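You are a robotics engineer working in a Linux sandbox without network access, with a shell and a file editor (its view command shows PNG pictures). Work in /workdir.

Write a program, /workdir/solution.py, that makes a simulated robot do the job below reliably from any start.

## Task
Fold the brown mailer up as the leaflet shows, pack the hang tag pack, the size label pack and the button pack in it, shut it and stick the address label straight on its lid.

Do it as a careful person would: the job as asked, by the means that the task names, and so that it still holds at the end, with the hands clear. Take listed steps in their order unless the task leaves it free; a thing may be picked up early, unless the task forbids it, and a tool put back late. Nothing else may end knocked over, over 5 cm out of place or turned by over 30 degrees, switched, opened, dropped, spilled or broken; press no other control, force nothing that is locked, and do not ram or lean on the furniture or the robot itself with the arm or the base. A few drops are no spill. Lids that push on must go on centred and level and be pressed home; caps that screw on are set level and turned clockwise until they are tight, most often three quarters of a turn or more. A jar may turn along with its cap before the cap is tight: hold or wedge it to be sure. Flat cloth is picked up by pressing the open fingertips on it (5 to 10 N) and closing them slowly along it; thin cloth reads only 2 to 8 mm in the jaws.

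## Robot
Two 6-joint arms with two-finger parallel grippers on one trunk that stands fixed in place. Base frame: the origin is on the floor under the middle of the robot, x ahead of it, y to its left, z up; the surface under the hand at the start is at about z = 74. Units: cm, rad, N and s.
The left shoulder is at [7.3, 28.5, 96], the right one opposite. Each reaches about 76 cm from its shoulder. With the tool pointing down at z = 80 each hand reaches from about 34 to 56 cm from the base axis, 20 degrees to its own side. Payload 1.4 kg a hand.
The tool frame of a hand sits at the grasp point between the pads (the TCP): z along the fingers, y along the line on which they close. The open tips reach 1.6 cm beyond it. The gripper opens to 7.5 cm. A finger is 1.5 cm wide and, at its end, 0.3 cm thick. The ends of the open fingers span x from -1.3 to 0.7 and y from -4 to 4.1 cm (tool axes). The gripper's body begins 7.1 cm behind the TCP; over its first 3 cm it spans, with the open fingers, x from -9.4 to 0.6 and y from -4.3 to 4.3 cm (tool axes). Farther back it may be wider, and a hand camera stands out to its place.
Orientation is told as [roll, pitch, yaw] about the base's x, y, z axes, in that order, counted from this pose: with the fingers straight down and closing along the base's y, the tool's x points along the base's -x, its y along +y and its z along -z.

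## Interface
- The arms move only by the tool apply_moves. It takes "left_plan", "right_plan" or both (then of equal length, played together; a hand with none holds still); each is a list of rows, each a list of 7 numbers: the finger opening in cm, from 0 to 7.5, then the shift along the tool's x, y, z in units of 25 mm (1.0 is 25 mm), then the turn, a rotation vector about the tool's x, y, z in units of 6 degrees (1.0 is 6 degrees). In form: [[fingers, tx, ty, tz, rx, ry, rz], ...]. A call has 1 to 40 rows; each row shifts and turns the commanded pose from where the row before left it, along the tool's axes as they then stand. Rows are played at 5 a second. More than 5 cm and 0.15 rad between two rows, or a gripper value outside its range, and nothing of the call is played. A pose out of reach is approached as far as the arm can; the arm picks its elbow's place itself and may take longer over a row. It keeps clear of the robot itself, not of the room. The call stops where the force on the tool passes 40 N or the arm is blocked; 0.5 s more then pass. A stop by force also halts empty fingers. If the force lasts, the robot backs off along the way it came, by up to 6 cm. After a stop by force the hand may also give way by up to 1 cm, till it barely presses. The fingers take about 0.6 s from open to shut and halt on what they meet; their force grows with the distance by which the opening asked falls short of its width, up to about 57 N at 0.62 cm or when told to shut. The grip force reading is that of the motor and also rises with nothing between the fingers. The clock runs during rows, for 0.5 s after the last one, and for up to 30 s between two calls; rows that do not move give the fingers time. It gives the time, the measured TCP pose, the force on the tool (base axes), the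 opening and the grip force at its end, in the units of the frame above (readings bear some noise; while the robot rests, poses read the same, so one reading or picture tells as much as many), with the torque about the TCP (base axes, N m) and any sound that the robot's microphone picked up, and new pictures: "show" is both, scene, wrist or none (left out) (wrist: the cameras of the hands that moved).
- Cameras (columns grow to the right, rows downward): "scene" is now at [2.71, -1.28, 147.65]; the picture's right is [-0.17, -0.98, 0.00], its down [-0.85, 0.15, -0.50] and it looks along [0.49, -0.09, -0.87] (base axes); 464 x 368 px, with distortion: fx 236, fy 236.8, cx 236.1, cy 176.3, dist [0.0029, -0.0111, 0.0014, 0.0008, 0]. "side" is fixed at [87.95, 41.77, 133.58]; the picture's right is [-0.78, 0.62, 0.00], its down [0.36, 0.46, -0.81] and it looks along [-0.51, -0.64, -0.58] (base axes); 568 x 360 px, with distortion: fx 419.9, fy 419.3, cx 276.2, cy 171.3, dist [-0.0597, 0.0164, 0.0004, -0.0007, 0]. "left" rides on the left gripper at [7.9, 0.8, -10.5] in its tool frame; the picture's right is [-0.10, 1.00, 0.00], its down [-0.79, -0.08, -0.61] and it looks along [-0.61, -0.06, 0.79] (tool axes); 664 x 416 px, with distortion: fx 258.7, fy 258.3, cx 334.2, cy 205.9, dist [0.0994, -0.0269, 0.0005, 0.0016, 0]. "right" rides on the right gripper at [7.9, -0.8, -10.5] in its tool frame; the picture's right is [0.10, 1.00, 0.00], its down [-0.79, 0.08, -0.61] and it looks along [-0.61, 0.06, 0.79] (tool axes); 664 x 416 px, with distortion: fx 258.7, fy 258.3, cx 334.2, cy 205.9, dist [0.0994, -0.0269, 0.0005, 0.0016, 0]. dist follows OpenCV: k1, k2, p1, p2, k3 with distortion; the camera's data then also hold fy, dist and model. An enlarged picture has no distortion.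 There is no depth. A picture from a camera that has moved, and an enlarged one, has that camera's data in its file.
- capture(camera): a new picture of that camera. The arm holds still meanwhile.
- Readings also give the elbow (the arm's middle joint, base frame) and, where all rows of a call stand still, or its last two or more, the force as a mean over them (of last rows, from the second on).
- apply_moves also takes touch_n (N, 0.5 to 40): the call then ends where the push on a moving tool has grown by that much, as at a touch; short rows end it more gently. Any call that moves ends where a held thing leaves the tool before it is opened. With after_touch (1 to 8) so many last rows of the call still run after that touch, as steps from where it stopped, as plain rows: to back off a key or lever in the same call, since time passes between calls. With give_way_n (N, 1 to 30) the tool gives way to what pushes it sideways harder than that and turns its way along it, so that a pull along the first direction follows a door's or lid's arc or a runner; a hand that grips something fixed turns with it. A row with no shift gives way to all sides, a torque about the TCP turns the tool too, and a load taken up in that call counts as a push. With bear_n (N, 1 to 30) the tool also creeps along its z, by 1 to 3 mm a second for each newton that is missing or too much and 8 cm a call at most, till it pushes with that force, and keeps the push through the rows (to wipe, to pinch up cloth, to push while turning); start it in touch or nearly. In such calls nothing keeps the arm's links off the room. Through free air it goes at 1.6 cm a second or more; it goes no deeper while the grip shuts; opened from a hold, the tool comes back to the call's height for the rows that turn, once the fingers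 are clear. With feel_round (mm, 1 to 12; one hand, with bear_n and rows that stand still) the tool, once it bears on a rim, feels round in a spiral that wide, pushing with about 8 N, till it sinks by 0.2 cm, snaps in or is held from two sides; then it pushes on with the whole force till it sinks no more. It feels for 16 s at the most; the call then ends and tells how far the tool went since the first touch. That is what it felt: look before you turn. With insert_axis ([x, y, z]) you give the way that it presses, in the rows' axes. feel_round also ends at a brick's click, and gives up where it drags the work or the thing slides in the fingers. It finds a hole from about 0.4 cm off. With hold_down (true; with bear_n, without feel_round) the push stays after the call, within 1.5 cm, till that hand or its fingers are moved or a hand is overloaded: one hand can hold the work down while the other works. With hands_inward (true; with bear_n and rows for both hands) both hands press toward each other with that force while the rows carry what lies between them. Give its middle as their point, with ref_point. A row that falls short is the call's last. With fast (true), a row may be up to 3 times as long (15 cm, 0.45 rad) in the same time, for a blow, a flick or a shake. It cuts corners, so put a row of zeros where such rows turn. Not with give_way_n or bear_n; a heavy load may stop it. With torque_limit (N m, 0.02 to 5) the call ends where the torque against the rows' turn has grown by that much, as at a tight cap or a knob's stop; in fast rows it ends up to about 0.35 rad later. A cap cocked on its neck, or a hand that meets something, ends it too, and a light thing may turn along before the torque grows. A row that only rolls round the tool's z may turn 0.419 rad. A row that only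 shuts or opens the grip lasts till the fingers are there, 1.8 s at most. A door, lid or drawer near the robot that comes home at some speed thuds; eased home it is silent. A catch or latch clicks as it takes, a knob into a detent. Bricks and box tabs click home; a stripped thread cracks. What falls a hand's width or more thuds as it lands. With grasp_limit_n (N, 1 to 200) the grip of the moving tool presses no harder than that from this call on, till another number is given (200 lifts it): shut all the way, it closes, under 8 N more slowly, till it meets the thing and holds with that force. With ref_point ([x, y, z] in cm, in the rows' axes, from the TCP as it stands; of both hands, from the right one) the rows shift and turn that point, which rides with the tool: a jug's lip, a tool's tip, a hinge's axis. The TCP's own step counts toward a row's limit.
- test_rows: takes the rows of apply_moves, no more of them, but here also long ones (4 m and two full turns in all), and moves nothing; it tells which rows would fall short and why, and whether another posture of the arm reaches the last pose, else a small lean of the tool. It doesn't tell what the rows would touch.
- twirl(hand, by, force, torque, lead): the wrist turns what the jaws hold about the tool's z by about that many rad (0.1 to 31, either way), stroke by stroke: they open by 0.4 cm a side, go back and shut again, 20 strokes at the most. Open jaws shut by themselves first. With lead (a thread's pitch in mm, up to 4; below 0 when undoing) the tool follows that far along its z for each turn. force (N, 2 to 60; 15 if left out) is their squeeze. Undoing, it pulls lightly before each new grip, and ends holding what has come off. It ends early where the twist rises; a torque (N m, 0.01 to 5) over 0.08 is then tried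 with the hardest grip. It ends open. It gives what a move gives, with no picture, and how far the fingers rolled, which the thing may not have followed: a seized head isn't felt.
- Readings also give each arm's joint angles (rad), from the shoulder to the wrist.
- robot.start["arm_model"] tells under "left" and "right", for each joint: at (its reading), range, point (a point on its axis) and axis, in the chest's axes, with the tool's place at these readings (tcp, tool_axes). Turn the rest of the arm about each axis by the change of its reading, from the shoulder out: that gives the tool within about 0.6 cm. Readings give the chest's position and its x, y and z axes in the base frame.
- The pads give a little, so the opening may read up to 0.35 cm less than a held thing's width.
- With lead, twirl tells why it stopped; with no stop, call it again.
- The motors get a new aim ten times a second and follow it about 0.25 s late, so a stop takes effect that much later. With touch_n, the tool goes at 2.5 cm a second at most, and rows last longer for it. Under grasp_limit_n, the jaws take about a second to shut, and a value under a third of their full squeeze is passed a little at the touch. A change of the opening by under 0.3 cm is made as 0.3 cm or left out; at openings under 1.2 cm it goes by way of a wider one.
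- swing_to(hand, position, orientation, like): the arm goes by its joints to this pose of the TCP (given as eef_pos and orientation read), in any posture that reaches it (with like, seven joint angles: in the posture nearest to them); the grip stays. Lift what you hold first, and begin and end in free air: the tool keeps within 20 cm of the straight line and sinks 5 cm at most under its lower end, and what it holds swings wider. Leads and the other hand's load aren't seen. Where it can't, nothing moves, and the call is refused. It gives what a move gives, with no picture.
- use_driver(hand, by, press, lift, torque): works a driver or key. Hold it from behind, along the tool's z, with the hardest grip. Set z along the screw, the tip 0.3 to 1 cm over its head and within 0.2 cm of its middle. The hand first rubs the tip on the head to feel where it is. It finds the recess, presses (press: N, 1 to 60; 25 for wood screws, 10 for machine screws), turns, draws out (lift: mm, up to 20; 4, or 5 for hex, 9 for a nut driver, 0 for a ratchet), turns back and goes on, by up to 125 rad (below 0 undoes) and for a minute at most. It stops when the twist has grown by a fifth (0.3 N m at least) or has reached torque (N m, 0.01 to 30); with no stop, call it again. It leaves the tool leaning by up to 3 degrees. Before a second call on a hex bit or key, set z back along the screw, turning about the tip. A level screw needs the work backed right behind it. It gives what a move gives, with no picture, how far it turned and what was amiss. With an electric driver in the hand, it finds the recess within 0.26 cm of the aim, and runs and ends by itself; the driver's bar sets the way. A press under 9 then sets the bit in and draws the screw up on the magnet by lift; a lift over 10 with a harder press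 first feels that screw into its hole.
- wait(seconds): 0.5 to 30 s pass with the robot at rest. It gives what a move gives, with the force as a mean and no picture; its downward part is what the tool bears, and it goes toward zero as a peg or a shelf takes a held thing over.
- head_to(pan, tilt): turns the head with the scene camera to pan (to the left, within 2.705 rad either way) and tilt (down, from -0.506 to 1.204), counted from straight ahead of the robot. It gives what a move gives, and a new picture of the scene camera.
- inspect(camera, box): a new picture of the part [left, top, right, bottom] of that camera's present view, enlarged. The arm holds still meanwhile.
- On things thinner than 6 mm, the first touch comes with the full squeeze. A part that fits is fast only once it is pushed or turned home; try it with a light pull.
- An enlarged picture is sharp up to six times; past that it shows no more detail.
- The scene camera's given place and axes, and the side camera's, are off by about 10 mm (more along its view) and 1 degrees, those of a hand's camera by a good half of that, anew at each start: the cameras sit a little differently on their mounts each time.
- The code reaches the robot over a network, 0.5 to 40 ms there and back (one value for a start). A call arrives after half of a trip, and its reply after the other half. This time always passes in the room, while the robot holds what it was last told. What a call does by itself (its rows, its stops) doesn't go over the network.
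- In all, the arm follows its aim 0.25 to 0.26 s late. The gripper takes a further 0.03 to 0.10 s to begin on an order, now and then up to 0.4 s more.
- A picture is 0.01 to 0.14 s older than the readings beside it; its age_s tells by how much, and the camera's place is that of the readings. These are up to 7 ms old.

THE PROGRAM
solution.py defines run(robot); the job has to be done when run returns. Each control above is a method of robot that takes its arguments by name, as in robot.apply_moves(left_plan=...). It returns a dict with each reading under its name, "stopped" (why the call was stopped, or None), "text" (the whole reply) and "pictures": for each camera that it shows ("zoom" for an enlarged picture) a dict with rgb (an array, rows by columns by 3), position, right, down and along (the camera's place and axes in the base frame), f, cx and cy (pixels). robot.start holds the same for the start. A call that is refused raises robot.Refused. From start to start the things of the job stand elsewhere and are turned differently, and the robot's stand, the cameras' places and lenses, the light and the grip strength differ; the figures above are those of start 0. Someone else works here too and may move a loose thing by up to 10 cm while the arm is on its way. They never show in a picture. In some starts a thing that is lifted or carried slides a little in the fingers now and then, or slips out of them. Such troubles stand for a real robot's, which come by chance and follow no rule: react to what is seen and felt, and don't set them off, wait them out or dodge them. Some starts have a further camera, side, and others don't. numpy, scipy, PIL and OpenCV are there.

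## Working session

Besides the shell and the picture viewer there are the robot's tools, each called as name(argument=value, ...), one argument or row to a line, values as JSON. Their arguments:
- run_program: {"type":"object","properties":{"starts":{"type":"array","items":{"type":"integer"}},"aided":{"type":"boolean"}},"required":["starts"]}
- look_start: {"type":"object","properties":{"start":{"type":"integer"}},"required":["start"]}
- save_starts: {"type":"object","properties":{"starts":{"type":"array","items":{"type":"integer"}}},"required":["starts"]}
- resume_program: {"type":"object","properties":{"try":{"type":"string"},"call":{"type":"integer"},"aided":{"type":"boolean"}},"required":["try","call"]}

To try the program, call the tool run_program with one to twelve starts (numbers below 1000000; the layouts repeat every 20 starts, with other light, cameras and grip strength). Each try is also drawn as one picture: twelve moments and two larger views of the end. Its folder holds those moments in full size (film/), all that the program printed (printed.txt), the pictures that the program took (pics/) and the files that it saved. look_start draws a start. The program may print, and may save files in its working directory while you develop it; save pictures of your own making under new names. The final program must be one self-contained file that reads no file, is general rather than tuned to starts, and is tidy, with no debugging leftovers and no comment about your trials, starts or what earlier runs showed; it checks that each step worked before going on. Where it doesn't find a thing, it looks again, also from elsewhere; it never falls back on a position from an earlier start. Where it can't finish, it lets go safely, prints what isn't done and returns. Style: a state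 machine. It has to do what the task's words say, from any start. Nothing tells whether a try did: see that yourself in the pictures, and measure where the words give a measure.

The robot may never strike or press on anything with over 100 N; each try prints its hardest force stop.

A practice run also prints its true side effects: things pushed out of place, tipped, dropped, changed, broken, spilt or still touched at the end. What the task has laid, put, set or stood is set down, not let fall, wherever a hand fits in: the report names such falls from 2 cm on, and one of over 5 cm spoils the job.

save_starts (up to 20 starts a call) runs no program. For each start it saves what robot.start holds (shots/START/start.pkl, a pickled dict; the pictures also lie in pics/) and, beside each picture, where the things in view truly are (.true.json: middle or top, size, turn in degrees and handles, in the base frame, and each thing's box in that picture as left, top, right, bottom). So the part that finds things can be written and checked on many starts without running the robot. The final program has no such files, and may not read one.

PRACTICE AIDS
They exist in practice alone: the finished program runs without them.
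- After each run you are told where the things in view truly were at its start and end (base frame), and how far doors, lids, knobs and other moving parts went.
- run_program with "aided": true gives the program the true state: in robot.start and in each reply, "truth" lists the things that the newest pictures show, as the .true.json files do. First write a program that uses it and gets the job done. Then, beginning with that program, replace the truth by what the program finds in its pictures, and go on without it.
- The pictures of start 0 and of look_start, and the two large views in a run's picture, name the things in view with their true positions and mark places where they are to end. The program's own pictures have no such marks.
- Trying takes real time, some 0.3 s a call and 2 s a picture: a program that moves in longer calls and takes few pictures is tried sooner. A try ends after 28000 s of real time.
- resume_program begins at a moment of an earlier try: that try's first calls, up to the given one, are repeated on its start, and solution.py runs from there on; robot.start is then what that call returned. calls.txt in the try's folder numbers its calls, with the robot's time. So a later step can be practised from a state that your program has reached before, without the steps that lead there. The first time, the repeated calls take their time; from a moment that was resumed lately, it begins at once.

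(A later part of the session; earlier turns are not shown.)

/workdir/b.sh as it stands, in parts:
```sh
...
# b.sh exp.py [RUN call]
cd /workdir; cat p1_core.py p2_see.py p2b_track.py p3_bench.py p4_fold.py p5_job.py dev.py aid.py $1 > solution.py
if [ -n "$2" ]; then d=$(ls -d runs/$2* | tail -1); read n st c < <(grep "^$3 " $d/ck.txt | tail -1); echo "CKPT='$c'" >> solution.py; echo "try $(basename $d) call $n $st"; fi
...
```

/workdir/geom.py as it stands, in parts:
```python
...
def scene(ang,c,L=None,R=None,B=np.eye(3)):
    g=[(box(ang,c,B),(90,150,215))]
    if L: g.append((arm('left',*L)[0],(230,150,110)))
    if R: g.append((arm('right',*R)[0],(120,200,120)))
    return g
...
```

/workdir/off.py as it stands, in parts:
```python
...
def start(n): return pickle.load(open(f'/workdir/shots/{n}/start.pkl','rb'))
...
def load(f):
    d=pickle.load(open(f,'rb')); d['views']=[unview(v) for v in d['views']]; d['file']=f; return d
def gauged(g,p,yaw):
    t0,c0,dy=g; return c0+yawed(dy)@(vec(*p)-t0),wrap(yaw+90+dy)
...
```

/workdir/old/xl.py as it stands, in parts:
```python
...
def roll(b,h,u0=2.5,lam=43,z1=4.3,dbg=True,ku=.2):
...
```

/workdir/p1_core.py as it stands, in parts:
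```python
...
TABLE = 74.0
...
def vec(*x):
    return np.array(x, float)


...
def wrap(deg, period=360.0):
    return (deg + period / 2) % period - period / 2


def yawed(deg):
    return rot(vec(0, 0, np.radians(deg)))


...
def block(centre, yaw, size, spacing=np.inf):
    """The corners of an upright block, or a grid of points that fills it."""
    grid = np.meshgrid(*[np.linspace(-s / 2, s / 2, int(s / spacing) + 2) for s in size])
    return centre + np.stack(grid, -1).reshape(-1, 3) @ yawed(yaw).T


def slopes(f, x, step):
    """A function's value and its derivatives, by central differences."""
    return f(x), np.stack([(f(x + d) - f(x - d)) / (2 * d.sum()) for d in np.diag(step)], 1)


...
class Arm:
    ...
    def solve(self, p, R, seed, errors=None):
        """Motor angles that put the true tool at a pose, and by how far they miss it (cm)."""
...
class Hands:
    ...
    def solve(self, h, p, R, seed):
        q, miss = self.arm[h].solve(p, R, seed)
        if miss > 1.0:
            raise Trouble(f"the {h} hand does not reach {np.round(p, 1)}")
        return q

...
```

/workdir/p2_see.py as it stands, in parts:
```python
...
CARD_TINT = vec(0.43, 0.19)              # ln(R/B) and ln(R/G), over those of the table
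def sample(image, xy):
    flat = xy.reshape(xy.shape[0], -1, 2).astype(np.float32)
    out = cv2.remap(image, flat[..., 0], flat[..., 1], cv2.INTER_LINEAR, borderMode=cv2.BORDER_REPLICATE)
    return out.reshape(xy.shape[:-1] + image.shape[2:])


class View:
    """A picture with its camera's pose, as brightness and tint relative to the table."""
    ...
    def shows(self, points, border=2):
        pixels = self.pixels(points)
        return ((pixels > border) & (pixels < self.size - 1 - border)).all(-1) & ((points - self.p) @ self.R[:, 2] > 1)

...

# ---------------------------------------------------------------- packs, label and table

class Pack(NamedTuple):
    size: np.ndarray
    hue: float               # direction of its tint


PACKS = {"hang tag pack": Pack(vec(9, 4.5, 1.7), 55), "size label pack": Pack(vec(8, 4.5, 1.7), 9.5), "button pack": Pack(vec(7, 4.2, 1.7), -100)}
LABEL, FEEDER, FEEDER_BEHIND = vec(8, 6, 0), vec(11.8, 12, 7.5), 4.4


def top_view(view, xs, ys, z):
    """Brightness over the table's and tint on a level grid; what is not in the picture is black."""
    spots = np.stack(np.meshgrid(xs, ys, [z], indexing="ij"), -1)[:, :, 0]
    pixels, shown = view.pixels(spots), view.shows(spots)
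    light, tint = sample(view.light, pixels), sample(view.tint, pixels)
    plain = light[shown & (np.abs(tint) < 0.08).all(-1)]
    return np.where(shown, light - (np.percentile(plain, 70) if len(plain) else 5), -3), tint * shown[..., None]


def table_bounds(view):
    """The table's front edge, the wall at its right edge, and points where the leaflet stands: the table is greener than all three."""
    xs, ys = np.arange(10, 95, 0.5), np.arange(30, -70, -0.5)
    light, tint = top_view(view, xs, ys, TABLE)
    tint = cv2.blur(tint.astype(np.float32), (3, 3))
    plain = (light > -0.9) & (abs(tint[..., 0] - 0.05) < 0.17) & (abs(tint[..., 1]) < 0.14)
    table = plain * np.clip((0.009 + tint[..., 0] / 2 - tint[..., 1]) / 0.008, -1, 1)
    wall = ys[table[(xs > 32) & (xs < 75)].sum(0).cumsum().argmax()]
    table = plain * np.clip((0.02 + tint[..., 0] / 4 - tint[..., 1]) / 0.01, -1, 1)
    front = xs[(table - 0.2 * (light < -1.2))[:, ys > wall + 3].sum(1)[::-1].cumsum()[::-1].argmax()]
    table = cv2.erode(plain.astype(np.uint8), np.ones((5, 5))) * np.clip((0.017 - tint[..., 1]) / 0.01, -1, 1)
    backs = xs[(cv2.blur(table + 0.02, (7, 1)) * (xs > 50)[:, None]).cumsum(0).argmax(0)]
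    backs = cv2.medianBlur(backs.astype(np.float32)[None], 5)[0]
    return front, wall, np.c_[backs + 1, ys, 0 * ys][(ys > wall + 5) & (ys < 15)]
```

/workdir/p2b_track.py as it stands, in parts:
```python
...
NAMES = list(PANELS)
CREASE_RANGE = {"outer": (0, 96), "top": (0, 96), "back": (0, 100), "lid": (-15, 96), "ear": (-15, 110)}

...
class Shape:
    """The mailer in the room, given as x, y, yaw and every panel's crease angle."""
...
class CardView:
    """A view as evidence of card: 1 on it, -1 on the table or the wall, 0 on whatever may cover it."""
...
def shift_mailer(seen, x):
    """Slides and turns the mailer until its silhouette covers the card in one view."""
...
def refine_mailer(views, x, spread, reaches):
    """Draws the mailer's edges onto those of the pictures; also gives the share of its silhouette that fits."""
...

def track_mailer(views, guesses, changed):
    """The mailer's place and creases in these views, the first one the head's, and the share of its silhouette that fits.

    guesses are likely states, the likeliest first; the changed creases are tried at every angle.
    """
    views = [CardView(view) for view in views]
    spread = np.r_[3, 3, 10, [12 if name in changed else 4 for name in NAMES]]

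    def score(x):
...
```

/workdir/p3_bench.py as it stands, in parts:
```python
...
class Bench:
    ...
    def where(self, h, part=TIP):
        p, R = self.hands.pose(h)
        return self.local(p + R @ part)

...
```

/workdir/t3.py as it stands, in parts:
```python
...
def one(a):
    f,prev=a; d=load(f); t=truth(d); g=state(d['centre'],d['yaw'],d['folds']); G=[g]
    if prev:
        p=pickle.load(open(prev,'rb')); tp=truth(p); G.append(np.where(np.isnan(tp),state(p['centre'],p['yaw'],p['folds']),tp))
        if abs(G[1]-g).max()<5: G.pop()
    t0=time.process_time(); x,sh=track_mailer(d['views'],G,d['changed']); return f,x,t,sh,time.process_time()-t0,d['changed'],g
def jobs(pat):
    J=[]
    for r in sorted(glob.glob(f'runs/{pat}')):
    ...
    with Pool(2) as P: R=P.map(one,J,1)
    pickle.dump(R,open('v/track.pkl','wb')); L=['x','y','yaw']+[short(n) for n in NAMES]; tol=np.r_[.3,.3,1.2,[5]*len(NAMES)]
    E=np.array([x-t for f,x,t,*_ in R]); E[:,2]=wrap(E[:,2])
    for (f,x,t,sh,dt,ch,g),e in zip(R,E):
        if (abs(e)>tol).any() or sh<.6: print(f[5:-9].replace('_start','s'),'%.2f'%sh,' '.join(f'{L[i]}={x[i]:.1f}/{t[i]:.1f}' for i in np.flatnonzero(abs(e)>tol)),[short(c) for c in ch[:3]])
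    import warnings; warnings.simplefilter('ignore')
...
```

View /workdir/v/m.png

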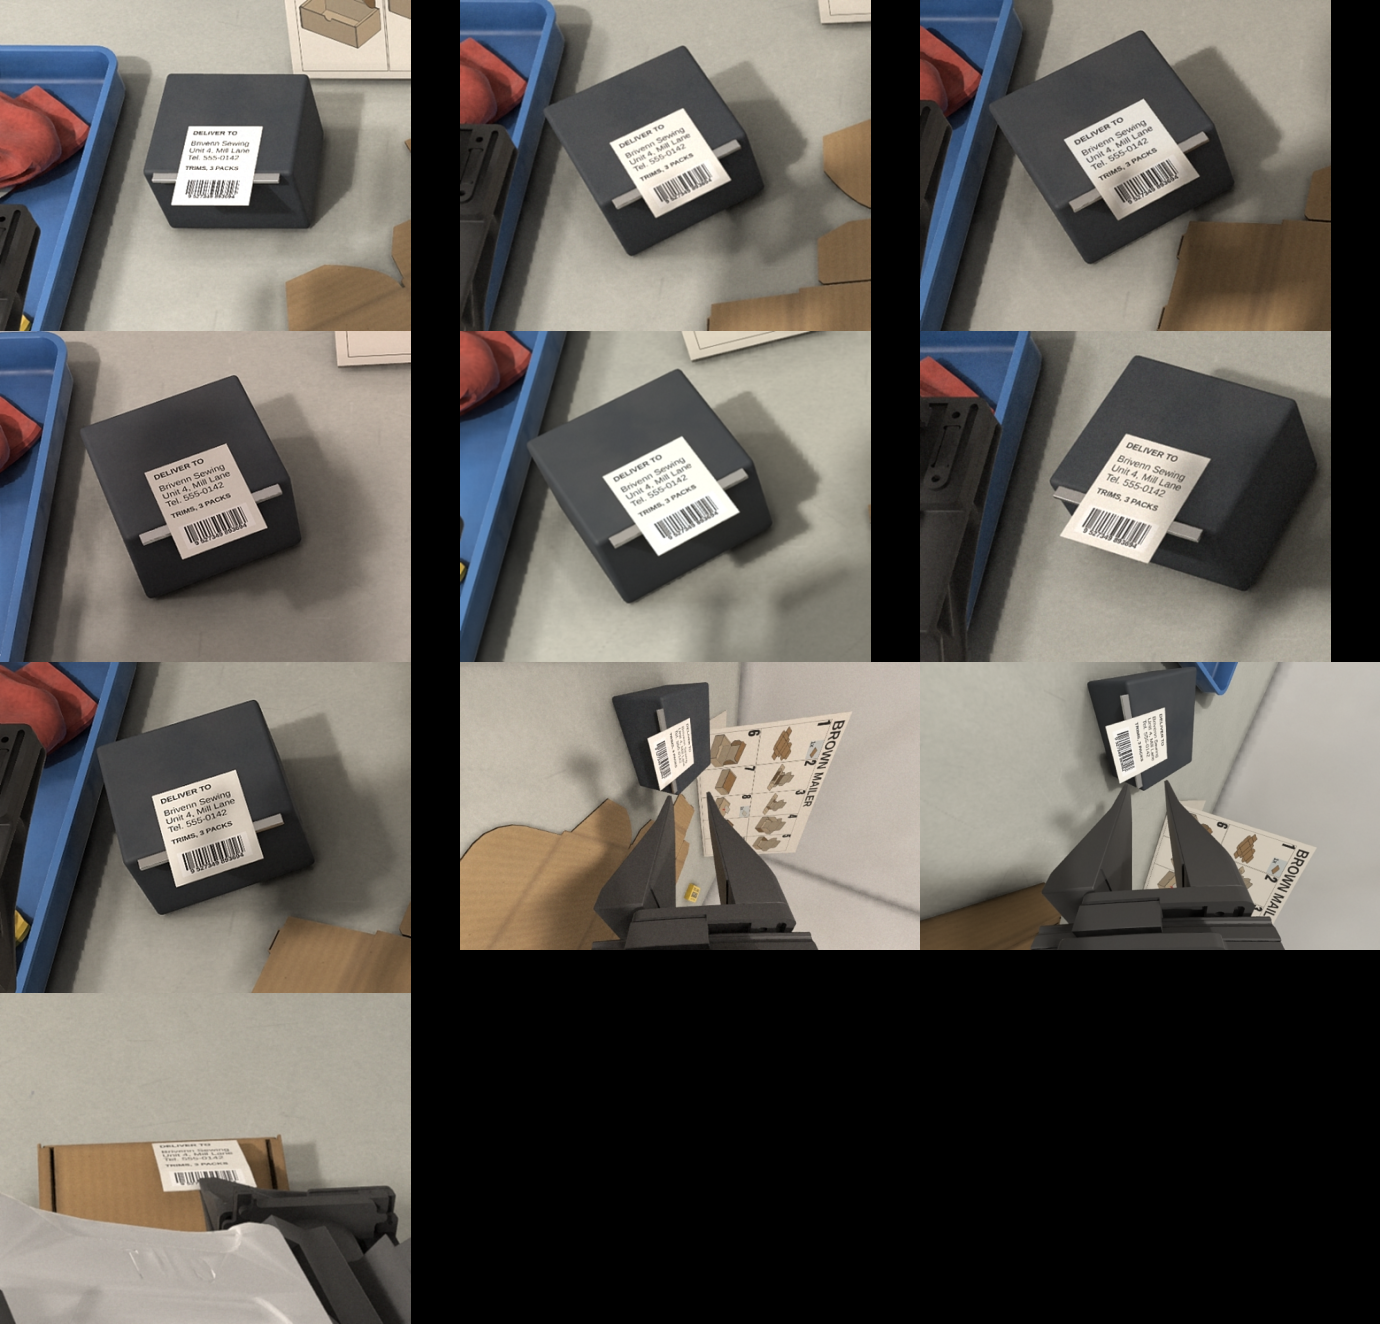

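```bash
cd /workdir && python3 - <<'E'
s=open('p2_see.py').read()
a=s.index("# ---------------------------------------------------------------- packs, label and table")
b=s.index("def table_bounds(view):")
new='''# ---------------------------------------------------------------- packs, label and table

class Pack(NamedTuple):
    size: np.ndarray
    tint: np.ndarray


PACKS = {"hang tag pack": Pack(vec(9, 4.5, 1.7), vec(0.235, 0.335)),
         "size label pack": Pack(vec(8, 4.5, 1.7), vec(0.86, 0.14)),
         "button pack": Pack(vec(7, 4.2, 1.7), vec(-0.055, -0.305))}
LABEL, FEEDER, FEEDER_BEHIND = vec(8, 6, 0), vec(11.8, 12, 7.5), 4.4


def level_grid(xs, ys, z):
    return np.stack(np.meshgrid(xs, ys, [z], indexing="ij"), -1)[:, :, 0]


def top_view(view, xs, ys, z):
    """Brightness over the table's and tint on a level grid; what is not in the picture is black."""
    spots = level_grid(xs, ys, z)
    pixels, shown = view.pixels(spots), view.shows(spots)
    light, tint = sample(view.light, pixels), sample(view.tint, pixels)
    plain = light[shown & (np.abs(tint) < 0.08).all(-1)]
    return np.where(shown, light - (np.percentile(plain, 70) if len(plain) else 5), -3), tint * shown[..., None]


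def tint_match(tint, wanted):
    """1 where the tint is the wanted one, -1 where it is nearer to that of the table or the card."""
    def off(usual, low, high):
        return np.linalg.norm(tint - np.clip(tint @ usual / (usual @ usual), low, high)[..., None] * usual, axis=-1)

    return np.clip((np.minimum(off(CARD_TINT, 0, 1.2), 0.2) - off(wanted, 0.75, 1.5)) / 0.08, -1, 1).astype(np.float32)


def without_print(image, pixels):
    return cv2.morphologyEx(image, cv2.MORPH_CLOSE, cv2.getStructuringElement(cv2.MORPH_ELLIPSE, (int(pixels) | 1,) * 2))


def search_pattern(evidence, xs, ys, yaws, pattern):
    """The score, x, y and yaw of the best match of a pattern, a function of place, on a level grid of half centimetres."""
    patch, best = np.mgrid[-24:25, -24:25].transpose(1, 2, 0) / 2, (-np.inf,)
    for yaw in yaws:
        weights = pattern(patch @ yawed(yaw)[:2, :2])
        weights = weights / np.where(weights > 0, weights.clip(0).sum(), -weights.clip(None, 0).sum())
        score = cv2.filter2D(evidence.astype(np.float32), -1, weights.astype(np.float32)) / 2
        row, column = np.unravel_index(score.argmax(), score.shape)
        best = max(best, (score.max(), xs[row], ys[column], float(yaw)))
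    return best


def fit_outline(view, evidence, corners_of, start, spread):
    """Draws a convex thing's outline onto where the evidence for it ends; also gives the share of the outline that fits."""
    x, prior, share = np.array(start, float), np.diag(1 / np.asarray(spread, float) ** 2), 0.0
    per_cm = view.focal[0] / np.linalg.norm(corners_of(x).mean(0) - view.p)
    for reach in (1.6, 1.6, 1.0, 0.7, 0.4, 0.3, 0.3):
        order = cv2.convexHull(view.pixels(corners_of(x)).astype(np.float32), returnPoints=False)[:, 0]
        along = np.linspace(0.08, 0.92, 12)[:, None, None]

        def outline(x):
            corners = corners_of(x)[order]
            return view.pixels(corners + along * (np.roll(corners, -1, 0) - corners)) / per_cm

        points, J = slopes(lambda x: outline(x).ravel(), x, [0.01] * len(x))
        points = points.reshape(len(along), -1, 2)
        sides = points[-1] - points[0]
        lengths = np.linalg.norm(sides, axis=1) + 1e-6
        out = np.broadcast_to(sides[:, ::-1] * (1, -1) / lengths[:, None], points.shape).reshape(-1, 2)
        offsets, points, lengths = np.linspace(-reach, reach, 25), points.reshape(-1, 2) * per_cm, np.tile(lengths, len(along))
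        inside, outside = (sample(evidence, points[:, None] + (offsets * per_cm + pixel)[:, None] * out[:, None]) for pixel in (-1.5, 1.5))
        steps = (inside - outside) * ((points > 3) & (points < view.size - 4)).all(1)[:, None]
        peaks = np.maximum(0, steps - 0.7 * steps.max(1)[:, None]) * np.exp(-(offsets / reach) ** 2)
        peaks *= abs(offsets - offsets[peaks.argmax(1), None]) < 0.3
        miss, strength = peaks @ offsets / (peaks.sum(1) + 1e-9), np.clip(steps.max(1) - 0.1, 0, 0.5)
        J, step = (J.reshape(-1, 2, len(x)) * out[..., None]).sum(1), 0 * x
        for _ in range(3):
            weight = lengths * strength / (1 + ((miss - J @ step) / (reach / 3)) ** 2) / 0.3 ** 2
            step = np.linalg.solve(J.T @ (J * weight[:, None]) + prior, J.T @ (weight * miss) + prior @ (start - x))
        x = x + step
        share = np.average((strength > 0.1) & (abs(miss) < 0.22), weights=lengths)
    return x, share


def search_pack(view, name, z=TABLE + 0.85):
    """A pack's rough place and turn, if it is in view."""
    size, xs, ys = PACKS[name].size, np.arange(12, 88, 0.5), np.arange(-58, 26, 0.5)

    def pattern(places):
        beyond = (abs(places) - size[:2] / 2).max(-1)
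        return (beyond < 0) * 1.0 - ((beyond > 0.8) & (beyond < 2))

    evidence = without_print(tint_match(top_view(view, xs, ys, z + 0.2)[1], PACKS[name].tint), 3)
    score, x, y, yaw = search_pattern(evidence, xs, ys, range(0, 180, 10), pattern)
    return (vec(x, y, z), yaw) if score > 0.3 else None


def fit_pack(view, name, centre, yaw):
    """A pack's exact place and turn, if it is seen near these."""
    size, tint = PACKS[name]
    evidence = without_print(tint_match(view.tint, tint), 0.8 * view.focal[0] / np.linalg.norm(centre - view.p))
    x, share = fit_outline(view, evidence, lambda x: block(vec(*x[:2], centre[2]), x[2], size), (*centre[:2], yaw), (2, 2, 20))
    return (vec(*x[:2], centre[2]), x[2]) if share > 0.45 else None


def whiteness(view, point):
    """Evidence for the label near a point."""
    white = view.light - 1.5 * np.linalg.norm(view.tint, axis=-1)
    return without_print(white.astype(np.float32), 0.7 * view.focal[0] / np.linalg.norm(point - view.p))


def search_label(view):
    """The rough place and heading of the white label on its dark feeder, if it is in view."""
    xs, ys, z = np.arange(22, 85, 0.5), np.arange(-5, 50, 0.5), TABLE + FEEDER[2]

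    def pattern(places):
        beyond = (abs(places) - LABEL[:2] / 2).max(-1)
        return (beyond < 0) * 1.0 - ((beyond > 0.6) & (abs(places - (FEEDER_BEHIND, 0)) < FEEDER[:2] / 2 - 0.3).all(-1))

    light, tint = top_view(view, xs, ys, z)
    evidence = np.clip((without_print(light.astype(np.float32), 3) + 0.6) / 0.6, -1, 1) * (light > -3) * (np.abs(tint) < 0.45).all(-1)
    score, x, y, heading = search_pattern(evidence, xs, ys, range(-90, 91, 6), pattern)
    return (vec(x, y, z), heading) if score > 0.65 else None


def fit_label(view, centre, heading):
    """The exact place and heading of the label, if it is seen lying level near these."""
    x, share = fit_outline(view, whiteness(view, centre), lambda x: block(vec(*x[:2], centre[2]), x[2], LABEL), (*centre[:2], heading), (2, 2, 20))
    return (vec(*x[:2], centre[2]), x[2]) if share > 0.6 else None


def fit_hanging_label(view, centre, axes):
    """How far the label in the fingers is shifted along and across, and turned, from a pose; None if it is not seen."""
    x, share = fit_outline(view, whiteness(view, centre), lambda x: centre + block(vec(*x[:2], 0), x[2], LABEL) @ axes.T, (0, 0, 0), (1, 1, 12))
    return x if share > 0.35 else None


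'''
open('p2_see.py','w').write(s[:a]+new+s[b:])
E
cat > t8.py <<'E'
from off import *
def tp(d,n):
    t=d['truth'].get(n); return t and gauged(d['gauge'],t['centre'],t['yaw']-90)
def err(r,t,per=180): return None if r is None else np.r_[(r[0]-t[0])[:2],wrap(r[1]-t[1],per)]
import types
FO=fit_outline; SP=search_pattern; info={}
def fit_outline(*a): r=FO(*a); info['share']=r[1]; return r
def search_pattern(*a): r=SP(*a); info['score']=r[0]; return r
rng=np.random.default_rng(0)
for tag in ('pack','hpack'):
    E=[]
    for f in sorted(glob.glob(f'runs/*/d*_{tag}.pkl')):
        d=load(f); n=d['name']; t=tp(d,n); v=d['views'][0]
        if not t: continue
        g=search_pack(v,n) if tag=='pack' else (t[0]+np.r_[rng.normal(0,.6,2),0],t[1]+rng.normal(0,5)); r=g and fit_pack(v,n,*g); e=err(r,t)
        if e is None or (abs(e)>(.5,.5,3)).any() or info['share']<.6: print(f[5:],n,e,info,t[0])
        if e is not None: E.append(np.r_[e,info['share'],info['score']])
    print(tag,len(E),np.median(E,0),np.percentile(np.abs(E),90,0),np.min(E,0))
for tag in ('label','hlabel'):
    for f in sorted(glob.glob(f'runs/*/d*_{tag}.pkl')):
        d=load(f); t=d['truth']['address label']; t=gauged(d['gauge'],t['centre'],t['yaw']); g=search_label(d['views'][-1]); r=g and fit_label(d['views'][0],*g)
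        print(f[5:],err(g,t,360),err(r,t,360),'%.2f %.2f'%(info['score'],info['share']))
d=load('runs/097_start9/d1414_hang.pkl'); print(fit_hanging_label(d['views'][0],d['expected'],d['axes']),info,d['expected'],gauged(d['gauge'],d['truth']['address label']['centre'],d['truth']['address label']['yaw']),d['axes'][:,0])
E
time python3 t8.py
```

```text
Traceback (most recent call last):
  File "/workdir/t8.py", line 16, in <module>
    if e is None or (abs(e)>(.5,.5,3)).any() or info['share']<.6: print(f[5:],n,e,info,t[0])
                                                ~~~~^^^^^^^^^
KeyError: 'share'

real	0m0.666s
user	0m0.691s
sys	0m0.088s
```

```bash
cd /workdir && sed -i 's/info={}/info={"share":0}/' t8.py && python3 t8.py | cut -c1-190
```

```text
091_start11/d0082_pack.pkl hang tag pack [-0.19  0.01 -0.8 ] {'share': 0} [ 46.04 -30.55  74.8 ]Traceback (most recent call last):
  File "/workdir/t8.py", line 17, in <module>
    if e is not None: E.append(np.r_[e,info['share'],info['score']])
                                                     ~~~~^^^^^^^^^
KeyError: 'score'
```

```bash
cd /workdir && sed -i 's/^rng=/import off; off.fit_outline=fit_outline; off.search_pattern=search_pattern\nrng=/' t8.py && python3 t8.py | cut -c1-190
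```

```text
095_start0/d0086_pack.pkl hang tag pack None {'share': np.float64(1.0), 'score': np.float32(0.17803627)} [ 48.66 -45.27  74.8 ]
097_start0/d0112_pack.pkl hang tag pack None {'share': np.float64(1.0), 'score': np.float32(0.21004224)} [ 48.62 -45.26  74.8 ]
pack 43 [-0.13  0.01 -0.14  1.    0.96] [0.2  0.13 0.91 1.   1.  ] [-0.25 -0.22 -1.05  0.95  0.85]
091_start9/d0092_hpack.pkl size label pack [ 0.88  0.48 -0.25] {'share': np.float64(1.0), 'score': np.float32(1.0)} [ 56.5  -15.97  74.8 ]
hpack 33 [-0.    0.06 -0.34  1.    1.  ] [0.3  0.21 0.75 1.   1.  ] [-0.32 -0.21 -1.24  0.74  1.  ]
091_start11/d0085_label.pkl [  0.09   0.4  -90.24] None 0.72 0.29
091_start9/d0085_label.pkl None None 0.64 0.29
093_start12/d0084_label.pkl None None 0.63 0.29
093_start9/d0084_label.pkl [-9.65  4.59 13.16] None 0.69 0.19
095_start0/d0084_label.pkl [-0.55 -0.08 -0.48] [-0.36  0.05  0.29] 0.66 0.96
095_start12/d0084_label.pkl None None 0.62 0.96
095_start14/d0084_label.pkl None None 0.64 0.96
095_start2/d0084_label.pkl [  0.6    0.15 -71.29] None 0.75 0.51
095_start9/d0084_label.pkl [-9.2   4.63 13.12] None 0.69 0.21
097_start0/d0110_label.pkl [-0.51 -0.1  -0.48] [-0.37  0.06  0.23] 0.66 0.98
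097_start12/d0110_label.pkl None None 0.62 0.98
097_start14/d0110_label.pkl None None 0.64 0.98
097_start2/d0110_label.pkl [  0.15   0.22 -71.3 ] None 0.75 0.19
097_start5/d0110_label.pkl [0.08 0.43 1.88] [-0.08  0.01  0.37] 0.65 1.00
097_start9/d0110_label.pkl [-10.12   4.24  25.08] None 0.68 0.25
097_start9/d1399_label.pkl [-10.62   3.74  55.08] None 0.67 0.25
091_start11/d0100_hlabel.pkl [ 0.59 -0.6  -0.24] None 0.68 0.55
097_start9/d1403_hlabel.pkl None None 0.64 0.55
[-0.69 -0.11 -0.2 ] {'share': np.float64(0.5501446058193267), 'score': np.float32(0.63946855)} [42.9  -7.   85.38] (array([42.76, -7.07, 85.2 ]), np.float64(3.917407316915387)) [ 0.82  0.06 
```

```bash
cd /workdir && python3 - <<'E'
s=open('p2_see.py').read()
s=s.replace("return (beyond < 0) * 1.0 - ((beyond > 0.6) & (abs(places - (FEEDER_BEHIND, 0)) < FEEDER[:2] / 2 - 0.3).all(-1))","return (beyond < 0) * 1.0 - ((beyond > 0.3) & (beyond < 2.2) & (places[..., 0] > -1))")
s=s.replace("""    evidence = np.clip((without_print(light.astype(np.float32), 3) + 0.6) / 0.6, -1, 1) * (light > -3) * (np.abs(tint) < 0.45).all(-1)
    score, x, y, heading = search_pattern(evidence, xs, ys, range(-90, 91, 6), pattern)""","""    evidence = np.clip((without_print(light.astype(np.float32), 3) + 0.55) / 0.4, -1, 1) * (light > -3)
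    evidence[(evidence > 0) & (np.abs(tint) > 0.25).any(-1)] = 0
    score, x, y, heading = search_pattern(evidence, xs, ys, range(-66, 67, 6), pattern)""")
open('p2_see.py','w').write(s)
E
python3 t8.py | tail -19 | cut -c1-120
cat > t9.py <<'E'
from off import *
import off
SP=search_pattern; info={}
def sp(*a): r=SP(*a); info['score']=r[0]; return r
off.search_pattern=sp
for n in range(20):
    S=start(n); v=View(S['pictures']['scene']); T={t['name']:t for t in json.load(open(glob.glob(f'shots/{n}/**/*scene.true.json',recursive=True)[0]))}
    o=[]
    for name in list(PACKS)+['address label']:
        r=search_label(v) if name not in PACKS else search_pack(v,name); t=T.get(name)
        o.append('%.2f'%info['score']+(' -' if not r else ' ?' if not t else ' %.1f %.0f'%(np.linalg.norm((r[0]-t['centre'])[:2]),wrap(r[1]-t['yaw']-(90 if name not in PACKS else 0),180)))+('' if t else ' hid'))
    print(n,' | '.join(o), T.get('address label',{}).get('yaw'))
E
python3 t9.py
```

```text
091_start11/d0085_label.pkl [ 0.59 -0.1  -0.24] [ 0.21 -0.14 -0.28] 0.85 0.96
091_start9/d0085_label.pkl [0.35 0.16 1.13] [ 0.05 -0.04 -0.13] 0.79 1.00
093_start12/d0084_label.pkl [ 0.87  0.31 -0.6 ] [ 0.23 -0.08 -0.2 ] 0.81 1.00
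093_start9/d0084_label.pkl [0.85 0.59 1.16] [ 0.07 -0.04 -0.05] 0.80 1.00
095_start0/d0084_label.pkl [-0.05  0.42 -0.48] [-0.36  0.05  0.29] 0.92 0.96
095_start12/d0084_label.pkl [ 0.88  0.41 -0.64] [ 0.22 -0.07 -0.21] 0.81 1.00
095_start14/d0084_label.pkl [ 0.54  0.47 -0.99] [ 0.04 -0.14 -0.41] 0.77 1.00
095_start2/d0084_label.pkl [ 0.6   0.15 -5.29] [-0.07 -0.09 -0.09] 0.86 1.00
095_start9/d0084_label.pkl [0.8  0.63 1.12] [ 0.06 -0.05 -0.14] 0.80 1.00
097_start0/d0110_label.pkl [-0.01  0.4  -0.48] [-0.37  0.06  0.23] 0.92 0.96
097_start12/d0110_label.pkl [ 0.85  0.43 -0.64] [ 0.21 -0.07 -0.22] 0.81 1.00
097_start14/d0110_label.pkl [ 0.65  0.43 -1.  ] [ 0.06 -0.14 -0.39] 0.78 1.00
097_start2/d0110_label.pkl [ 0.65  0.22 -5.3 ] [-0.08 -0.11 -0.09] 0.85 1.00
097_start5/d0110_label.pkl [0.58 0.43 1.88] [-0.08  0.01  0.37] 0.83 1.00
097_start9/d0110_label.pkl [0.88 0.24 1.08] [ 0.06 -0.07 -0.15] 0.79 1.00
097_start9/d1399_label.pkl [0.88 0.24 1.08] [ 0.06 -0.07 -0.17] 0.77 1.00
091_start11/d0100_hlabel.pkl [ 1.59 -0.6  -0.24] None 0.85 0.53
097_start9/d1403_hlabel.pkl [0.38 0.24 1.08] [-0.06  0.01 -0.42] 0.81 1.00
[-0.69 -0.11 -0.2 ] {'share': np.float64(0.5501446058193267), 'score': np.float32(0.80929047)} [42.9  -7.   85.38] (arraTraceback (most recent call last):
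  File "/workdir/t9.py", line 7, in <module>
    S=start(n); v=View(S['pictures']['scene']); T={t['name']:t for t in json.load(open(glob.glob(f'shots/{n}/**/*scene.true.json',recursive=True)[0]))}
                                                   ~^^^^^^^^
TypeError: string indices must be integers, not 'str'
```

```bash
cd /workdir && python3 - <<'E'
s=open('p2_see.py').read()
a=s.index("def fit_hanging_label"); b=s.index("def table_bounds")
s=s[:a]+'''def fit_hanging_label(view, centre, axes):
    """How far the label in the fingers is shifted along and across, and turned, from a pose; None if it is not seen."""
    def corners(x):
        drooping = x[3] / 2 * yawed(x[2])[:, 0]
        return centre + block(vec(*x[:2], 0) - drooping, x[2], LABEL - (x[3], 0, 0)) @ axes.T

    x, share = fit_outline(view, whiteness(view, centre), corners, (0, 0, 0, 0.7), (0.7, 1, 12, 1.5))
    return x[:3] if share > 0.35 else None


'''+s[b:]
open('p2_see.py','w').write(s)
E
python3 t8.py | tail -1 | cut -c1-120; python3 -c "
import json,glob
print(str(json.load(open(glob.glob('shots/0/**/*scene.true.json',recursive=True)[0])))[:300])"
python3 - <<'E'
import sys; sys.path.insert(0,'/workdir')
from off import *
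d=load('/workdir/runs/091_start11/d0100_hlabel.pkl'); v=d['views'][0]; t=d['truth']['address label']; t=gauged(d['gauge'],t['centre'],t['yaw'])
for o in ((0,0),(.5,.3),(-.6,.4),(1,0),(0,1),(0,-1),(-1,0)):
    c=t[0]+(*o,0); print(o,fit_outline(v, whiteness(v, c), lambda x: block(vec(*x[:2], c[2]), x[2], LABEL), (*c[:2], t[1]), (2, 2, 20)),t)
E
```

```text
[-0.64 -0.11 -0.17] {'share': np.float64(0.5489781418247793), 'score': np.float32(0.80929047)} [42.9  -7.   85.38] (arra
{'time_s': 0.0, 'things': [{'name': 'brown mailer', 'centre': [36.6, -10.0, 74.1], 'size': [17.6, 11.3, 0.3], 'yaw': -100.0, 'tilt': 0, 'foot_top_z': [74.0, 74.3], 'box': [222, 181, 276, 212]}, {'name': 'hang tag pack', 'centre': [48.3, -44.8, 74.8], 'size': [9.0, 4.5, 1.7], 'yaw': -17.0, 'tilt': 0,
(0, 0) (array([58.52, 26.19, -0.74]), np.float64(0.5492548140569052)) (array([57.91, 26.6 , 81.5 ]), np.float64(0.23935484670863616))
(0.5, 0.3) (array([58.52, 26.19, -0.74]), np.float64(0.5492557142812737)) (array([57.91, 26.6 , 81.5 ]), np.float64(0.23935484670863616))
(-0.6, 0.4) (array([58.52, 26.19, -0.75]), np.float64(0.5682373071193506)) (array([57.91, 26.6 , 81.5 ]), np.float64(0.23935484670863616))
(1, 0) (array([58.52, 26.19, -0.74]), np.float64(0.5492522923006855)) (array([57.91, 26.6 , 81.5 ]), np.float64(0.23935484670863616))
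(0, 1) (array([58.52, 26.19, -0.74]), np.float64(0.5492566663802806)) (array([57.91, 26.6 , 81.5 ]), np.float64(0.23935484670863616))
(0, -1) (array([58.52, 26.19, -0.74]), np.float64(0.5492548744639671)) (array([57.91, 26.6 , 81.5 ]), np.float64(0.23935484670863616))
(-1, 0) (array([58.52, 26.18, -0.71]), np.float64(0.5682137741608408)) (array([57.91, 26.6 , 81.5 ]), np.float64(0.23935484670863616))
```

```bash
cd /workdir && python3 - <<'E'
s=open('p2_see.py').read()
a=s.index("def fit_label"); b=s.index("def table_bounds")
s=s[:a]+'''def fit_label(view, centre, heading):
    """The exact place and heading of the label, if it is seen lying level near these."""
    x, share = fit_outline(view, whiteness(view, centre), lambda x: block(x[:3], x[3], LABEL), (*centre, heading), (2, 2, 0.3, 20))
    return (x[:3], x[3]) if share > 0.6 else None


def fit_hanging_label(view, centre, axes):
    """How far the label in the fingers is shifted sideways and turned from a pose; None if it is not seen."""
    x, share = fit_outline(view, whiteness(view, centre), lambda x: centre + block(vec(*x[:2], 0), x[2], LABEL) @ axes.T, (0, 0, 0), (1, 1, 12))
    return x[1:] if share > 0.35 else None


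'''+s[b:]
open('p2_see.py','w').write(s)
s=open('t8.py').read()
s=s.replace("np.r_[(r[0]-t[0])[:2],wrap(r[1]-t[1],per)]","np.r_[(r[0]-t[0])[:2 if per==180 else 3],wrap(r[1]-t[1],per)]")
open('t8.py','w').write(s)
s=open('t9.py').read().replace("recursive=True)[0]))}","recursive=True)[0]))['things']}")
open('t9.py','w').write(s)
E
python3 t8.py | tail -9 | cut -c1-120; python3 t9.py
```

```text
097_start12/d0110_label.pkl [ 0.85  0.43  0.   -0.64] [ 0.09 -0.14  0.17 -0.23] 0.81 1.00
097_start14/d0110_label.pkl [ 0.65  0.43  0.   -1.  ] [-0.1  -0.22  0.22 -0.4 ] 0.78 1.00
097_start2/d0110_label.pkl [ 0.65  0.22  0.   -5.3 ] [-0.15 -0.15  0.1  -0.09] 0.85 1.00
097_start5/d0110_label.pkl [0.58 0.43 0.   1.88] [-0.14 -0.02  0.09  0.37] 0.83 1.00
097_start9/d0110_label.pkl [0.88 0.24 0.   1.08] [-0.11 -0.16  0.24 -0.14] 0.79 1.00
097_start9/d1399_label.pkl [0.88 0.24 0.   1.08] [-0.11 -0.16  0.24 -0.17] 0.77 1.00
091_start11/d0100_hlabel.pkl [ 1.59 -0.6   0.   -0.24] [-0.09 -0.12  0.71 -1.1 ] 0.85 1.00
097_start9/d1403_hlabel.pkl [0.38 0.24 0.   1.08] [-0.22 -0.01  0.21 -0.42] 0.81 1.00
[-0.11 -0.2 ] {'share': np.float64(0.5501446058193267), 'score': np.float32(0.80929047)} [42.9  -7.   85.38] (array([42.
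0 0.63 1.3 17 | 0.53 1.6 84 | 0.89 1.7 19 | 0.75 12.3 -72 -66.0
1 0.96 1.3 -2 | 0.81 1.4 2 | 0.11 - | 0.79 36.3 17 -107.0
2 0.93 2.0 3 | 0.77 3.2 4 | 0.99 2.0 2 | 0.80 47.1 85 -109.0
3 0.82 0.9 3 | 0.96 0.5 3 | 0.99 0.1 1 | 0.66 12.9 7 -97.0
4 0.60 2.5 75 | 0.85 0.5 -1 | 0.99 0.8 -2 | 0.83 0.9 6 -96.0
5 0.63 1.1 8 | 0.98 1.4 -6 | 0.99 1.0 -3 | 0.76 0.4 1 -67.0
6 0.98 1.2 3 | 0.84 0.4 1 | 0.74 0.7 13 | 0.85 1.4 -2 -100.0
7 0.00 - | 0.03 - | 0.99 2.3 -2 | 0.78 9.1 26 -116.0
8 0.60 0.3 -8 | 0.04 - | 0.44 2.5 -72 | 0.72 12.8 6 -96.0
9 0.82 3.5 5 | 0.95 3.4 -3 | 0.99 3.0 3 | 0.73 8.1 -82 -56.0
10 0.96 1.0 5 | 0.93 1.3 -4 | 0.99 1.2 6 | 0.63 - -63.0
11 0.62 1.1 14 | 0.00 - | 1.00 0.5 -2 | 0.68 9.3 -66 -90.0
12 0.74 1.1 -1 | 0.98 1.2 -2 | 0.99 1.2 -3 | 0.82 1.2 0 -54.0
13 0.92 1.6 5 | 0.92 1.0 -7 | 0.99 1.0 -3 | 0.73 9.8 -78 -60.0
14 0.00 - | 0.89 0.8 -1 | 0.98 1.0 -1 | 0.73 10.5 -67 -53.0
15 0.92 1.1 -5 | 0.96 1.8 -9 | 0.03 - | 0.72 32.9 -24 -66.0
16 0.92 0.3 3 | 0.17 - | 0.99 0.6 -6 | 0.93 0.2 2 -74.0
17 0.98 0.9 2 | 0.48 1.1 10 | 0.99 0.7 6 | 0.76 33.7 -15 -75.0
18 0.94 1.2 2 | 0.76 0.9 1 | 1.00 0.6 -1 | 0.72 12.4 -47 -91.0
19 0.29 - | 0.92 1.7 -4 | 0.97 2.0 -3 | 0.80 33.0 3 -93.0
```

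```bash
cd /workdir && python3 - <<'E'
s=open('p2_see.py').read()
s=s.replace("return (beyond < 0) * 1.0 - ((beyond > 0.3) & (beyond < 2.2) & (places[..., 0] > -1))","""on_feeder = (abs(places - (FEEDER_BEHIND, 0)) < FEEDER[:2] / 2).all(-1)
        return (beyond < 0) - on_feeder * (beyond > 0.3) * np.where(beyond < 2.2, 1, 0.4)""")
open('p2_see.py','w').write(s)
s=open('p2b_track.py').read()
a=s.index("def track_mailer")
s=s[:a]+'''def bent(x, name, angle):
    """The mailer with one crease at another angle; an inner wall shares its angle with the wall's top."""
    x, k = x.copy(), 3 + NAMES.index(name)
    x[k] = angle
    if name.endswith("inner"):
        x[k - 1] = np.interp(angle, [70, 96, 110, 180], [0, 21, 38, 82])
        x[k] -= x[k - 1]
    return x


def track_mailer(views, guesses, changed):
    """The mailer's place and creases in these views, the first one the head's, and the share of its silhouette that fits.

    guesses are likely states, the likeliest first; the changed creases are tried at every angle.
    """
    views = [CardView(view) for view in views]
    changed = [name for name in NAMES[1:] if name in changed and not name.endswith("top")]

    def spread(of_changed, of_others):
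        return np.r_[3, 3, 10, [of_changed if name in changed else 0.5 if name.endswith("top") else of_others for name in NAMES]]

    def score(x):
        shape = Shape(x)
        return sum(seen.score(shape) for seen in views) - 0.03 * np.minimum(abs(x - guesses[0])[3:], 60).sum()

    kept = [refine_mailer(views, shift_mailer(views[0], shift_mailer(views[0], x)), spread(0.5, 0.5), (1.2, 0.7, 0.4))[0] for x in guesses]
    for name in changed * min(2, len(changed)):
        low, high = CREASE_RANGE.get(name.split()[-1], (0, 120))
        peaks = [(score(x), x) for x in kept]
        for x in kept:
            tried = [bent(x, name, angle) for angle in range(low, high + 1, 3)]
            scores = np.r_[-np.inf, [score(x) for x in tried], -np.inf]
            peaks += [(s, x) for s, x, a, b in zip(scores[1:], tried, scores, scores[2:]) if s >= max(a, b)]
        kept, top = [], max(s for s, _ in peaks)
        for s, x in sorted(peaks, key=lambda peak: -peak[0]):
            if len(kept) < 3 and s > top - 25 and all(abs(x - other).max() > 7 for other in kept):
                kept.append(x)
        kept = [refine_mailer(views, x, spread(12, 0.5), (0.6, 0.4))[0] for x in kept]
    return max((refine_mailer(views, x, spread(12, 3), (0.7, 0.5, 0.35, 0.35)) for x in kept), key=lambda fit: score(fit[0]))
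'''
s=s.replace('{"outer": (0, 96), "top": (0, 96), "back"','{"outer": (0, 96), "inner": (0, 180), "back"')
open('p2b_track.py','w').write(s)
s=open('t3.py').read()
s=s.replace("t0=time.process_time(); x,sh=track_mailer(d['views'],G,d['changed']);","t0=time.process_time(); x,sh=track_mailer(d['views'],G,d['changed'])\n    if sh<.8: x,sh=track_mailer(d['views'],G,NAMES)\n   ")
s=s.replace("tol=np.r_[.3,.3,1.2,[5]*len(NAMES)]","tol=np.r_[.3,.3,1.2,[6]*len(NAMES)]").replace("or sh<.6","or sh<.85")
open('t3.py','w').write(s)
E
python3 t8.py | tail -19 | cut -c1-120 | awk '{print $1,$(NF-1),$NF}' | tr '\n' ';'; echo; python3 t9.py | cut -d'|' -f4 | tr '\n' ';'; echo;  time OMP_NUM_THREADS=1 python3 t3.py '09[357]_*' | cut -c1-170
```

```text
091_start11/d0085_label.pkl 0.79 0.96;091_start9/d0085_label.pkl 0.74 1.00;093_start12/d0084_label.pkl 0.76 1.00;093_start9/d0084_label.pkl 0.76 1.00;095_start0/d0084_label.pkl 0.84 0.96;095_start12/d0084_label.pkl 0.76 1.00;095_start14/d0084_label.pkl 0.74 1.00;095_start2/d0084_label.pkl 0.82 1.00;095_start9/d0084_label.pkl 0.76 1.00;097_start0/d0110_label.pkl 0.84 0.98;097_start12/d0110_label.pkl 0.76 1.00;097_start14/d0110_label.pkl 0.74 1.00;097_start2/d0110_label.pkl 0.81 1.00;097_start5/d0110_label.pkl 0.80 1.00;097_start9/d0110_label.pkl 0.76 1.00;097_start9/d1399_label.pkl 0.74 1.00;091_start11/d0100_hlabel.pkl 0.82 1.00;097_start9/d1403_hlabel.pkl 0.76 0.47;[-0.11 85.38] (array([42.;
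 0.73 35.3 42 -66.0; 0.79 36.0 17 -107.0; 0.82 47.1 85 -109.0; 0.71 32.8 -41 -97.0; 0.79 27.9 6 -96.0; 0.75 26.4 43 -67.0; 0.78 1.1 -8 -100.0; 0.73 15.7 -88 -116.0; 0.71 13.8 6 -96.0; 0.74 22.9 32 -56.0; 0.70 7.8 -75 -63.0; 0.71 9.3 -66 -90.0; 0.81 1.2 0 -54.0; 0.74 10.2 -78 -60.0; 0.71 10.0 77 -53.0; 0.71 12.3 -72 -66.0; 0.87 0.5 2 -74.0; 0.79 33.5 -15 -75.0; 0.71 12.3 -65 -91.0; 0.81 32.9 3 -93.0;
093s12/d0267 0.93 lbe=33.0/48.4 []
093s12/d0430 0.96 ri=6.3/0.1 ['ri']
093s9/d0767 0.88 rfe=105.3/83.8 ['base', 'front', 'back']
093s9/d0799 0.89 li=44.1/37.8 ['base', 'front', 'back']
097s9/d0996 0.93 rfe=82.2/89.5 rt=76.4/83.2 ['ro', 'rt', 'ri']
097s9/d1156 0.89 rbe=80.8/89.5 ['lo', 'lt', 'li']
097s9/d1301 0.84 front=73.9/89.4 ['lw', 'rw', 'lid']
097s9/d1358 0.92 tuck=43.1/36.7 ['lid', 'tuck']
261 x:0.06±0.13 y:0.01±0.06 yaw:-0.14±0.45 base:nan±nan front:-0.59±1.67 back:-0.30±0.69 lid:1.83±2.40 tuck:-0.84±3.05 lfe:0.80±1.30 lbe:-0.20±1.25 lo:-0.32±0.83 lt:-0.03
cpu [ 0.46  4.   10.24] share [0.84 0.91 0.96]
real	2m48.014s
user	5m32.841s
sys	0m0.728s
```

```bash
cd /workdir && python3 - <<'E'
s=open('p2_see.py').read()
a=s.index("def search_pattern"); b=s.index("def fit_outline")
s=s[:a]+'''def search_pattern(evidence, xs, ys, yaws, pattern):
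    """The score, x, y and yaw at which all parts of a pattern, given as functions of place, fit a grid of half centimetres best."""
    patch, best = np.mgrid[-16:17, -16:17].transpose(1, 2, 0) / 2, (-np.inf,)
    for yaw in yaws:
        parts = [cv2.filter2D(evidence.astype(np.float32), -1, part / np.abs(part).sum()) for part in pattern(patch @ yawed(yaw)[:2, :2])]
        score = (np.min(parts, 0) + np.mean(parts, 0)) / 2
        row, column = np.unravel_index(score.argmax(), score.shape)
        best = max(best, (score.max(), xs[row], ys[column], float(yaw)))
    return best


'''+s[b:]
s=s.replace("return (beyond < 0) * 1.0 - ((beyond > 0.8) & (beyond < 2))","return 1.0 * (beyond < 0), -1.0 * ((beyond > 0.8) & (beyond < 2))")
a=s.index("        beyond = (abs(places) - LABEL"); b=s.index("    light, tint = top_view(view, xs, ys, z)\n    evidence = np.clip")
s=s[:a]+'''        (along, across), beyond = places.transpose(2, 0, 1), (abs(places) - LABEL[:2] / 2).max(-1)
        border = -1.0 * ((beyond > 0.5) & (beyond < 2.2) & (along > -0.7))
        return 1.0 * (beyond < -0.3), border * (along > 4), border * (across > 3) * (along < 4), border * (across < -3) * (along < 4)

'''+s[b:]
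s=s.replace("return (vec(x, y, z), yaw) if score > 0.3 else None","return (vec(x, y, z), yaw) if score > 0.1 else None")
open('p2_see.py','w').write(s)
E
python3 t8.py | cut -c1-120 ; python3 t9.py; python3 - <<'E'
import sys; sys.path.insert(0,'/workdir')
from off import *
d=load('/workdir/runs/097_start9/d1301_look.pkl'); print(d['folds'])
E
```

```text
095_start0/d0086_pack.pkl hang tag pack None {'share': np.float64(1.0), 'score': np.float32(-0.23294559)} [ 48.66 -45.27
097_start0/d0112_pack.pkl hang tag pack None {'share': np.float64(1.0), 'score': np.float32(-0.18493664)} [ 48.62 -45.26
pack 43 [-0.13  0.01 -0.14  1.    0.95] [0.2  0.13 0.91 1.   1.  ] [-0.25 -0.22 -1.05  0.95  0.79]
091_start9/d0092_hpack.pkl size label pack [ 0.88  0.48 -0.25] {'share': np.float64(1.0), 'score': np.float32(1.0)} [ 56
hpack 33 [-0.    0.06 -0.34  1.    1.  ] [0.3  0.21 0.75 1.   1.  ] [-0.32 -0.21 -1.24  0.74  1.  ]
091_start11/d0085_label.pkl [ 0.59 -0.1   0.   -0.24] [ 0.03 -0.23  0.21 -0.26] 0.69 0.96
091_start9/d0085_label.pkl None None 0.64 0.96
093_start12/d0084_label.pkl [ 0.37  0.31  0.   -0.6 ] [ 0.1  -0.15  0.18 -0.2 ] 0.67 1.00
093_start9/d0084_label.pkl [-7.65  5.59  0.    1.16] None 0.72 0.29
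095_start0/d0084_label.pkl [-0.05  0.42  0.   -0.48] [-0.38  0.04  0.03  0.29] 0.96 0.96
095_start12/d0084_label.pkl [ 0.38  0.41  0.   -0.64] [ 0.1  -0.14  0.17 -0.21] 0.67 1.00
095_start14/d0084_label.pkl None None 0.64 1.00
095_start2/d0084_label.pkl [ 0.6   0.15  0.   -5.29] [-0.15 -0.14  0.11 -0.08] 0.74 1.00
095_start9/d0084_label.pkl [-7.7   5.63  0.    7.12] None 0.72 0.31
097_start0/d0110_label.pkl [-0.01  0.4   0.   -0.48] [-0.39  0.06  0.03  0.23] 0.96 0.98
097_start12/d0110_label.pkl [ 0.35  0.43  0.   -0.64] [ 0.08 -0.14  0.17 -0.23] 0.68 1.00
097_start14/d0110_label.pkl [-7.35  5.93  0.    5.  ] None 0.66 0.29
097_start2/d0110_label.pkl [ 1.15 -0.28  0.    0.7 ] [-0.14 -0.15  0.1  -0.07] 0.72 1.00
097_start5/d0110_label.pkl [-8.92  3.93  0.   31.88] None 0.71 0.19
097_start9/d0110_label.pkl [-7.62  5.74  0.    1.08] None 0.72 0.35
097_start9/d1399_label.pkl [-7.62  5.74  0.    7.08] None 0.72 0.29
091_start11/d0100_hlabel.pkl [ 1.59 -0.1   0.   -0.24] [-0.09 -0.12  0.7  -1.09] 0.73 1.00
097_start9/d1403_hlabel.pkl [ 17.88 -23.26   0.   -82.92] None 0.72 0.24
[-0.11 -0.2 ] {'share': np.float64(0.5501446058193267), 'score': np.float32(0.72032166)} [42.9  -7.   85.38] (array([42.
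0 0.44 1.3 17 | 0.30 1.6 84 | 0.84 1.7 19 | 0.74 12.0 -72 -66.0
1 0.95 1.3 -2 | 0.72 1.4 2 | -0.31 - | 0.78 36.3 17 -107.0
2 0.90 2.0 3 | 0.65 3.2 4 | 0.99 2.0 2 | 0.87 46.8 79 -109.0
3 0.74 0.9 3 | 0.94 0.5 3 | 0.99 0.1 1 | 0.50 - -97.0
4 0.40 2.5 75 | 0.77 0.5 -1 | 0.99 0.8 -2 | 0.81 22.5 72 -96.0
5 0.46 1.1 8 | 0.97 1.4 -6 | 0.99 1.0 -3 | 0.71 9.9 -77 -67.0
6 0.97 1.2 3 | 0.76 0.4 1 | 0.63 0.7 13 | 0.71 2.5 -44 -100.0
7 -0.50 - | -0.45 - | 0.98 2.3 -2 | 0.67 9.1 26 -116.0
8 0.40 0.3 -8 | -0.44 - | 0.16 2.5 -72 | 0.68 18.4 72 -96.0
9 0.74 3.5 5 | 0.92 3.4 -3 | 0.99 3.0 3 | 0.64 - -56.0
10 0.95 1.0 5 | 0.90 1.3 -4 | 0.99 1.2 6 | 0.51 - -63.0
11 0.43 1.6 24 | -0.50 - | 1.00 0.5 -2 | 0.60 - -90.0
12 0.61 1.1 -1 | 0.97 1.2 -2 | 0.99 1.2 -3 | 0.82 1.2 0 -54.0
13 0.88 1.6 5 | 0.87 1.0 -7 | 0.98 1.0 -3 | 0.74 10.0 -72 -60.0
14 -0.49 - | 0.84 0.8 -1 | 0.98 1.0 -1 | 0.72 10.0 89 -53.0
15 0.89 1.1 -5 | 0.93 1.8 -9 | -0.45 - | 0.73 32.9 -24 -66.0
16 0.88 0.4 3 | -0.24 - | 0.98 0.6 -6 | 0.96 0.2 2 -74.0
17 0.97 0.9 2 | 0.22 1.1 10 | 0.99 0.7 6 | 0.71 34.1 -15 -75.0
18 0.92 1.2 -8 | 0.65 0.9 1 | 1.00 0.6 -1 | 0.75 12.4 -47 -91.0
19 -0.07 - | 0.89 1.7 -4 | 0.96 2.0 -3 | 0.78 33.0 3 -93.0
{'base': 0.0, 'front': 78.0, 'back': 86, 'lid': -0.7, 'tuck': 0.0, 'left front ear': 89.5, 'left back ear': 89.5, 'left outer': 89.6, 'left top': 81.2, 'left inner': 98.0, 'left wing': 62.4, 'right front ear': 89.5, 'right back ear': 89.5, 'right outer': 89.6, 'right top': 79.9, 'right inner': 99.4, 'right wing': 62.4}
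```

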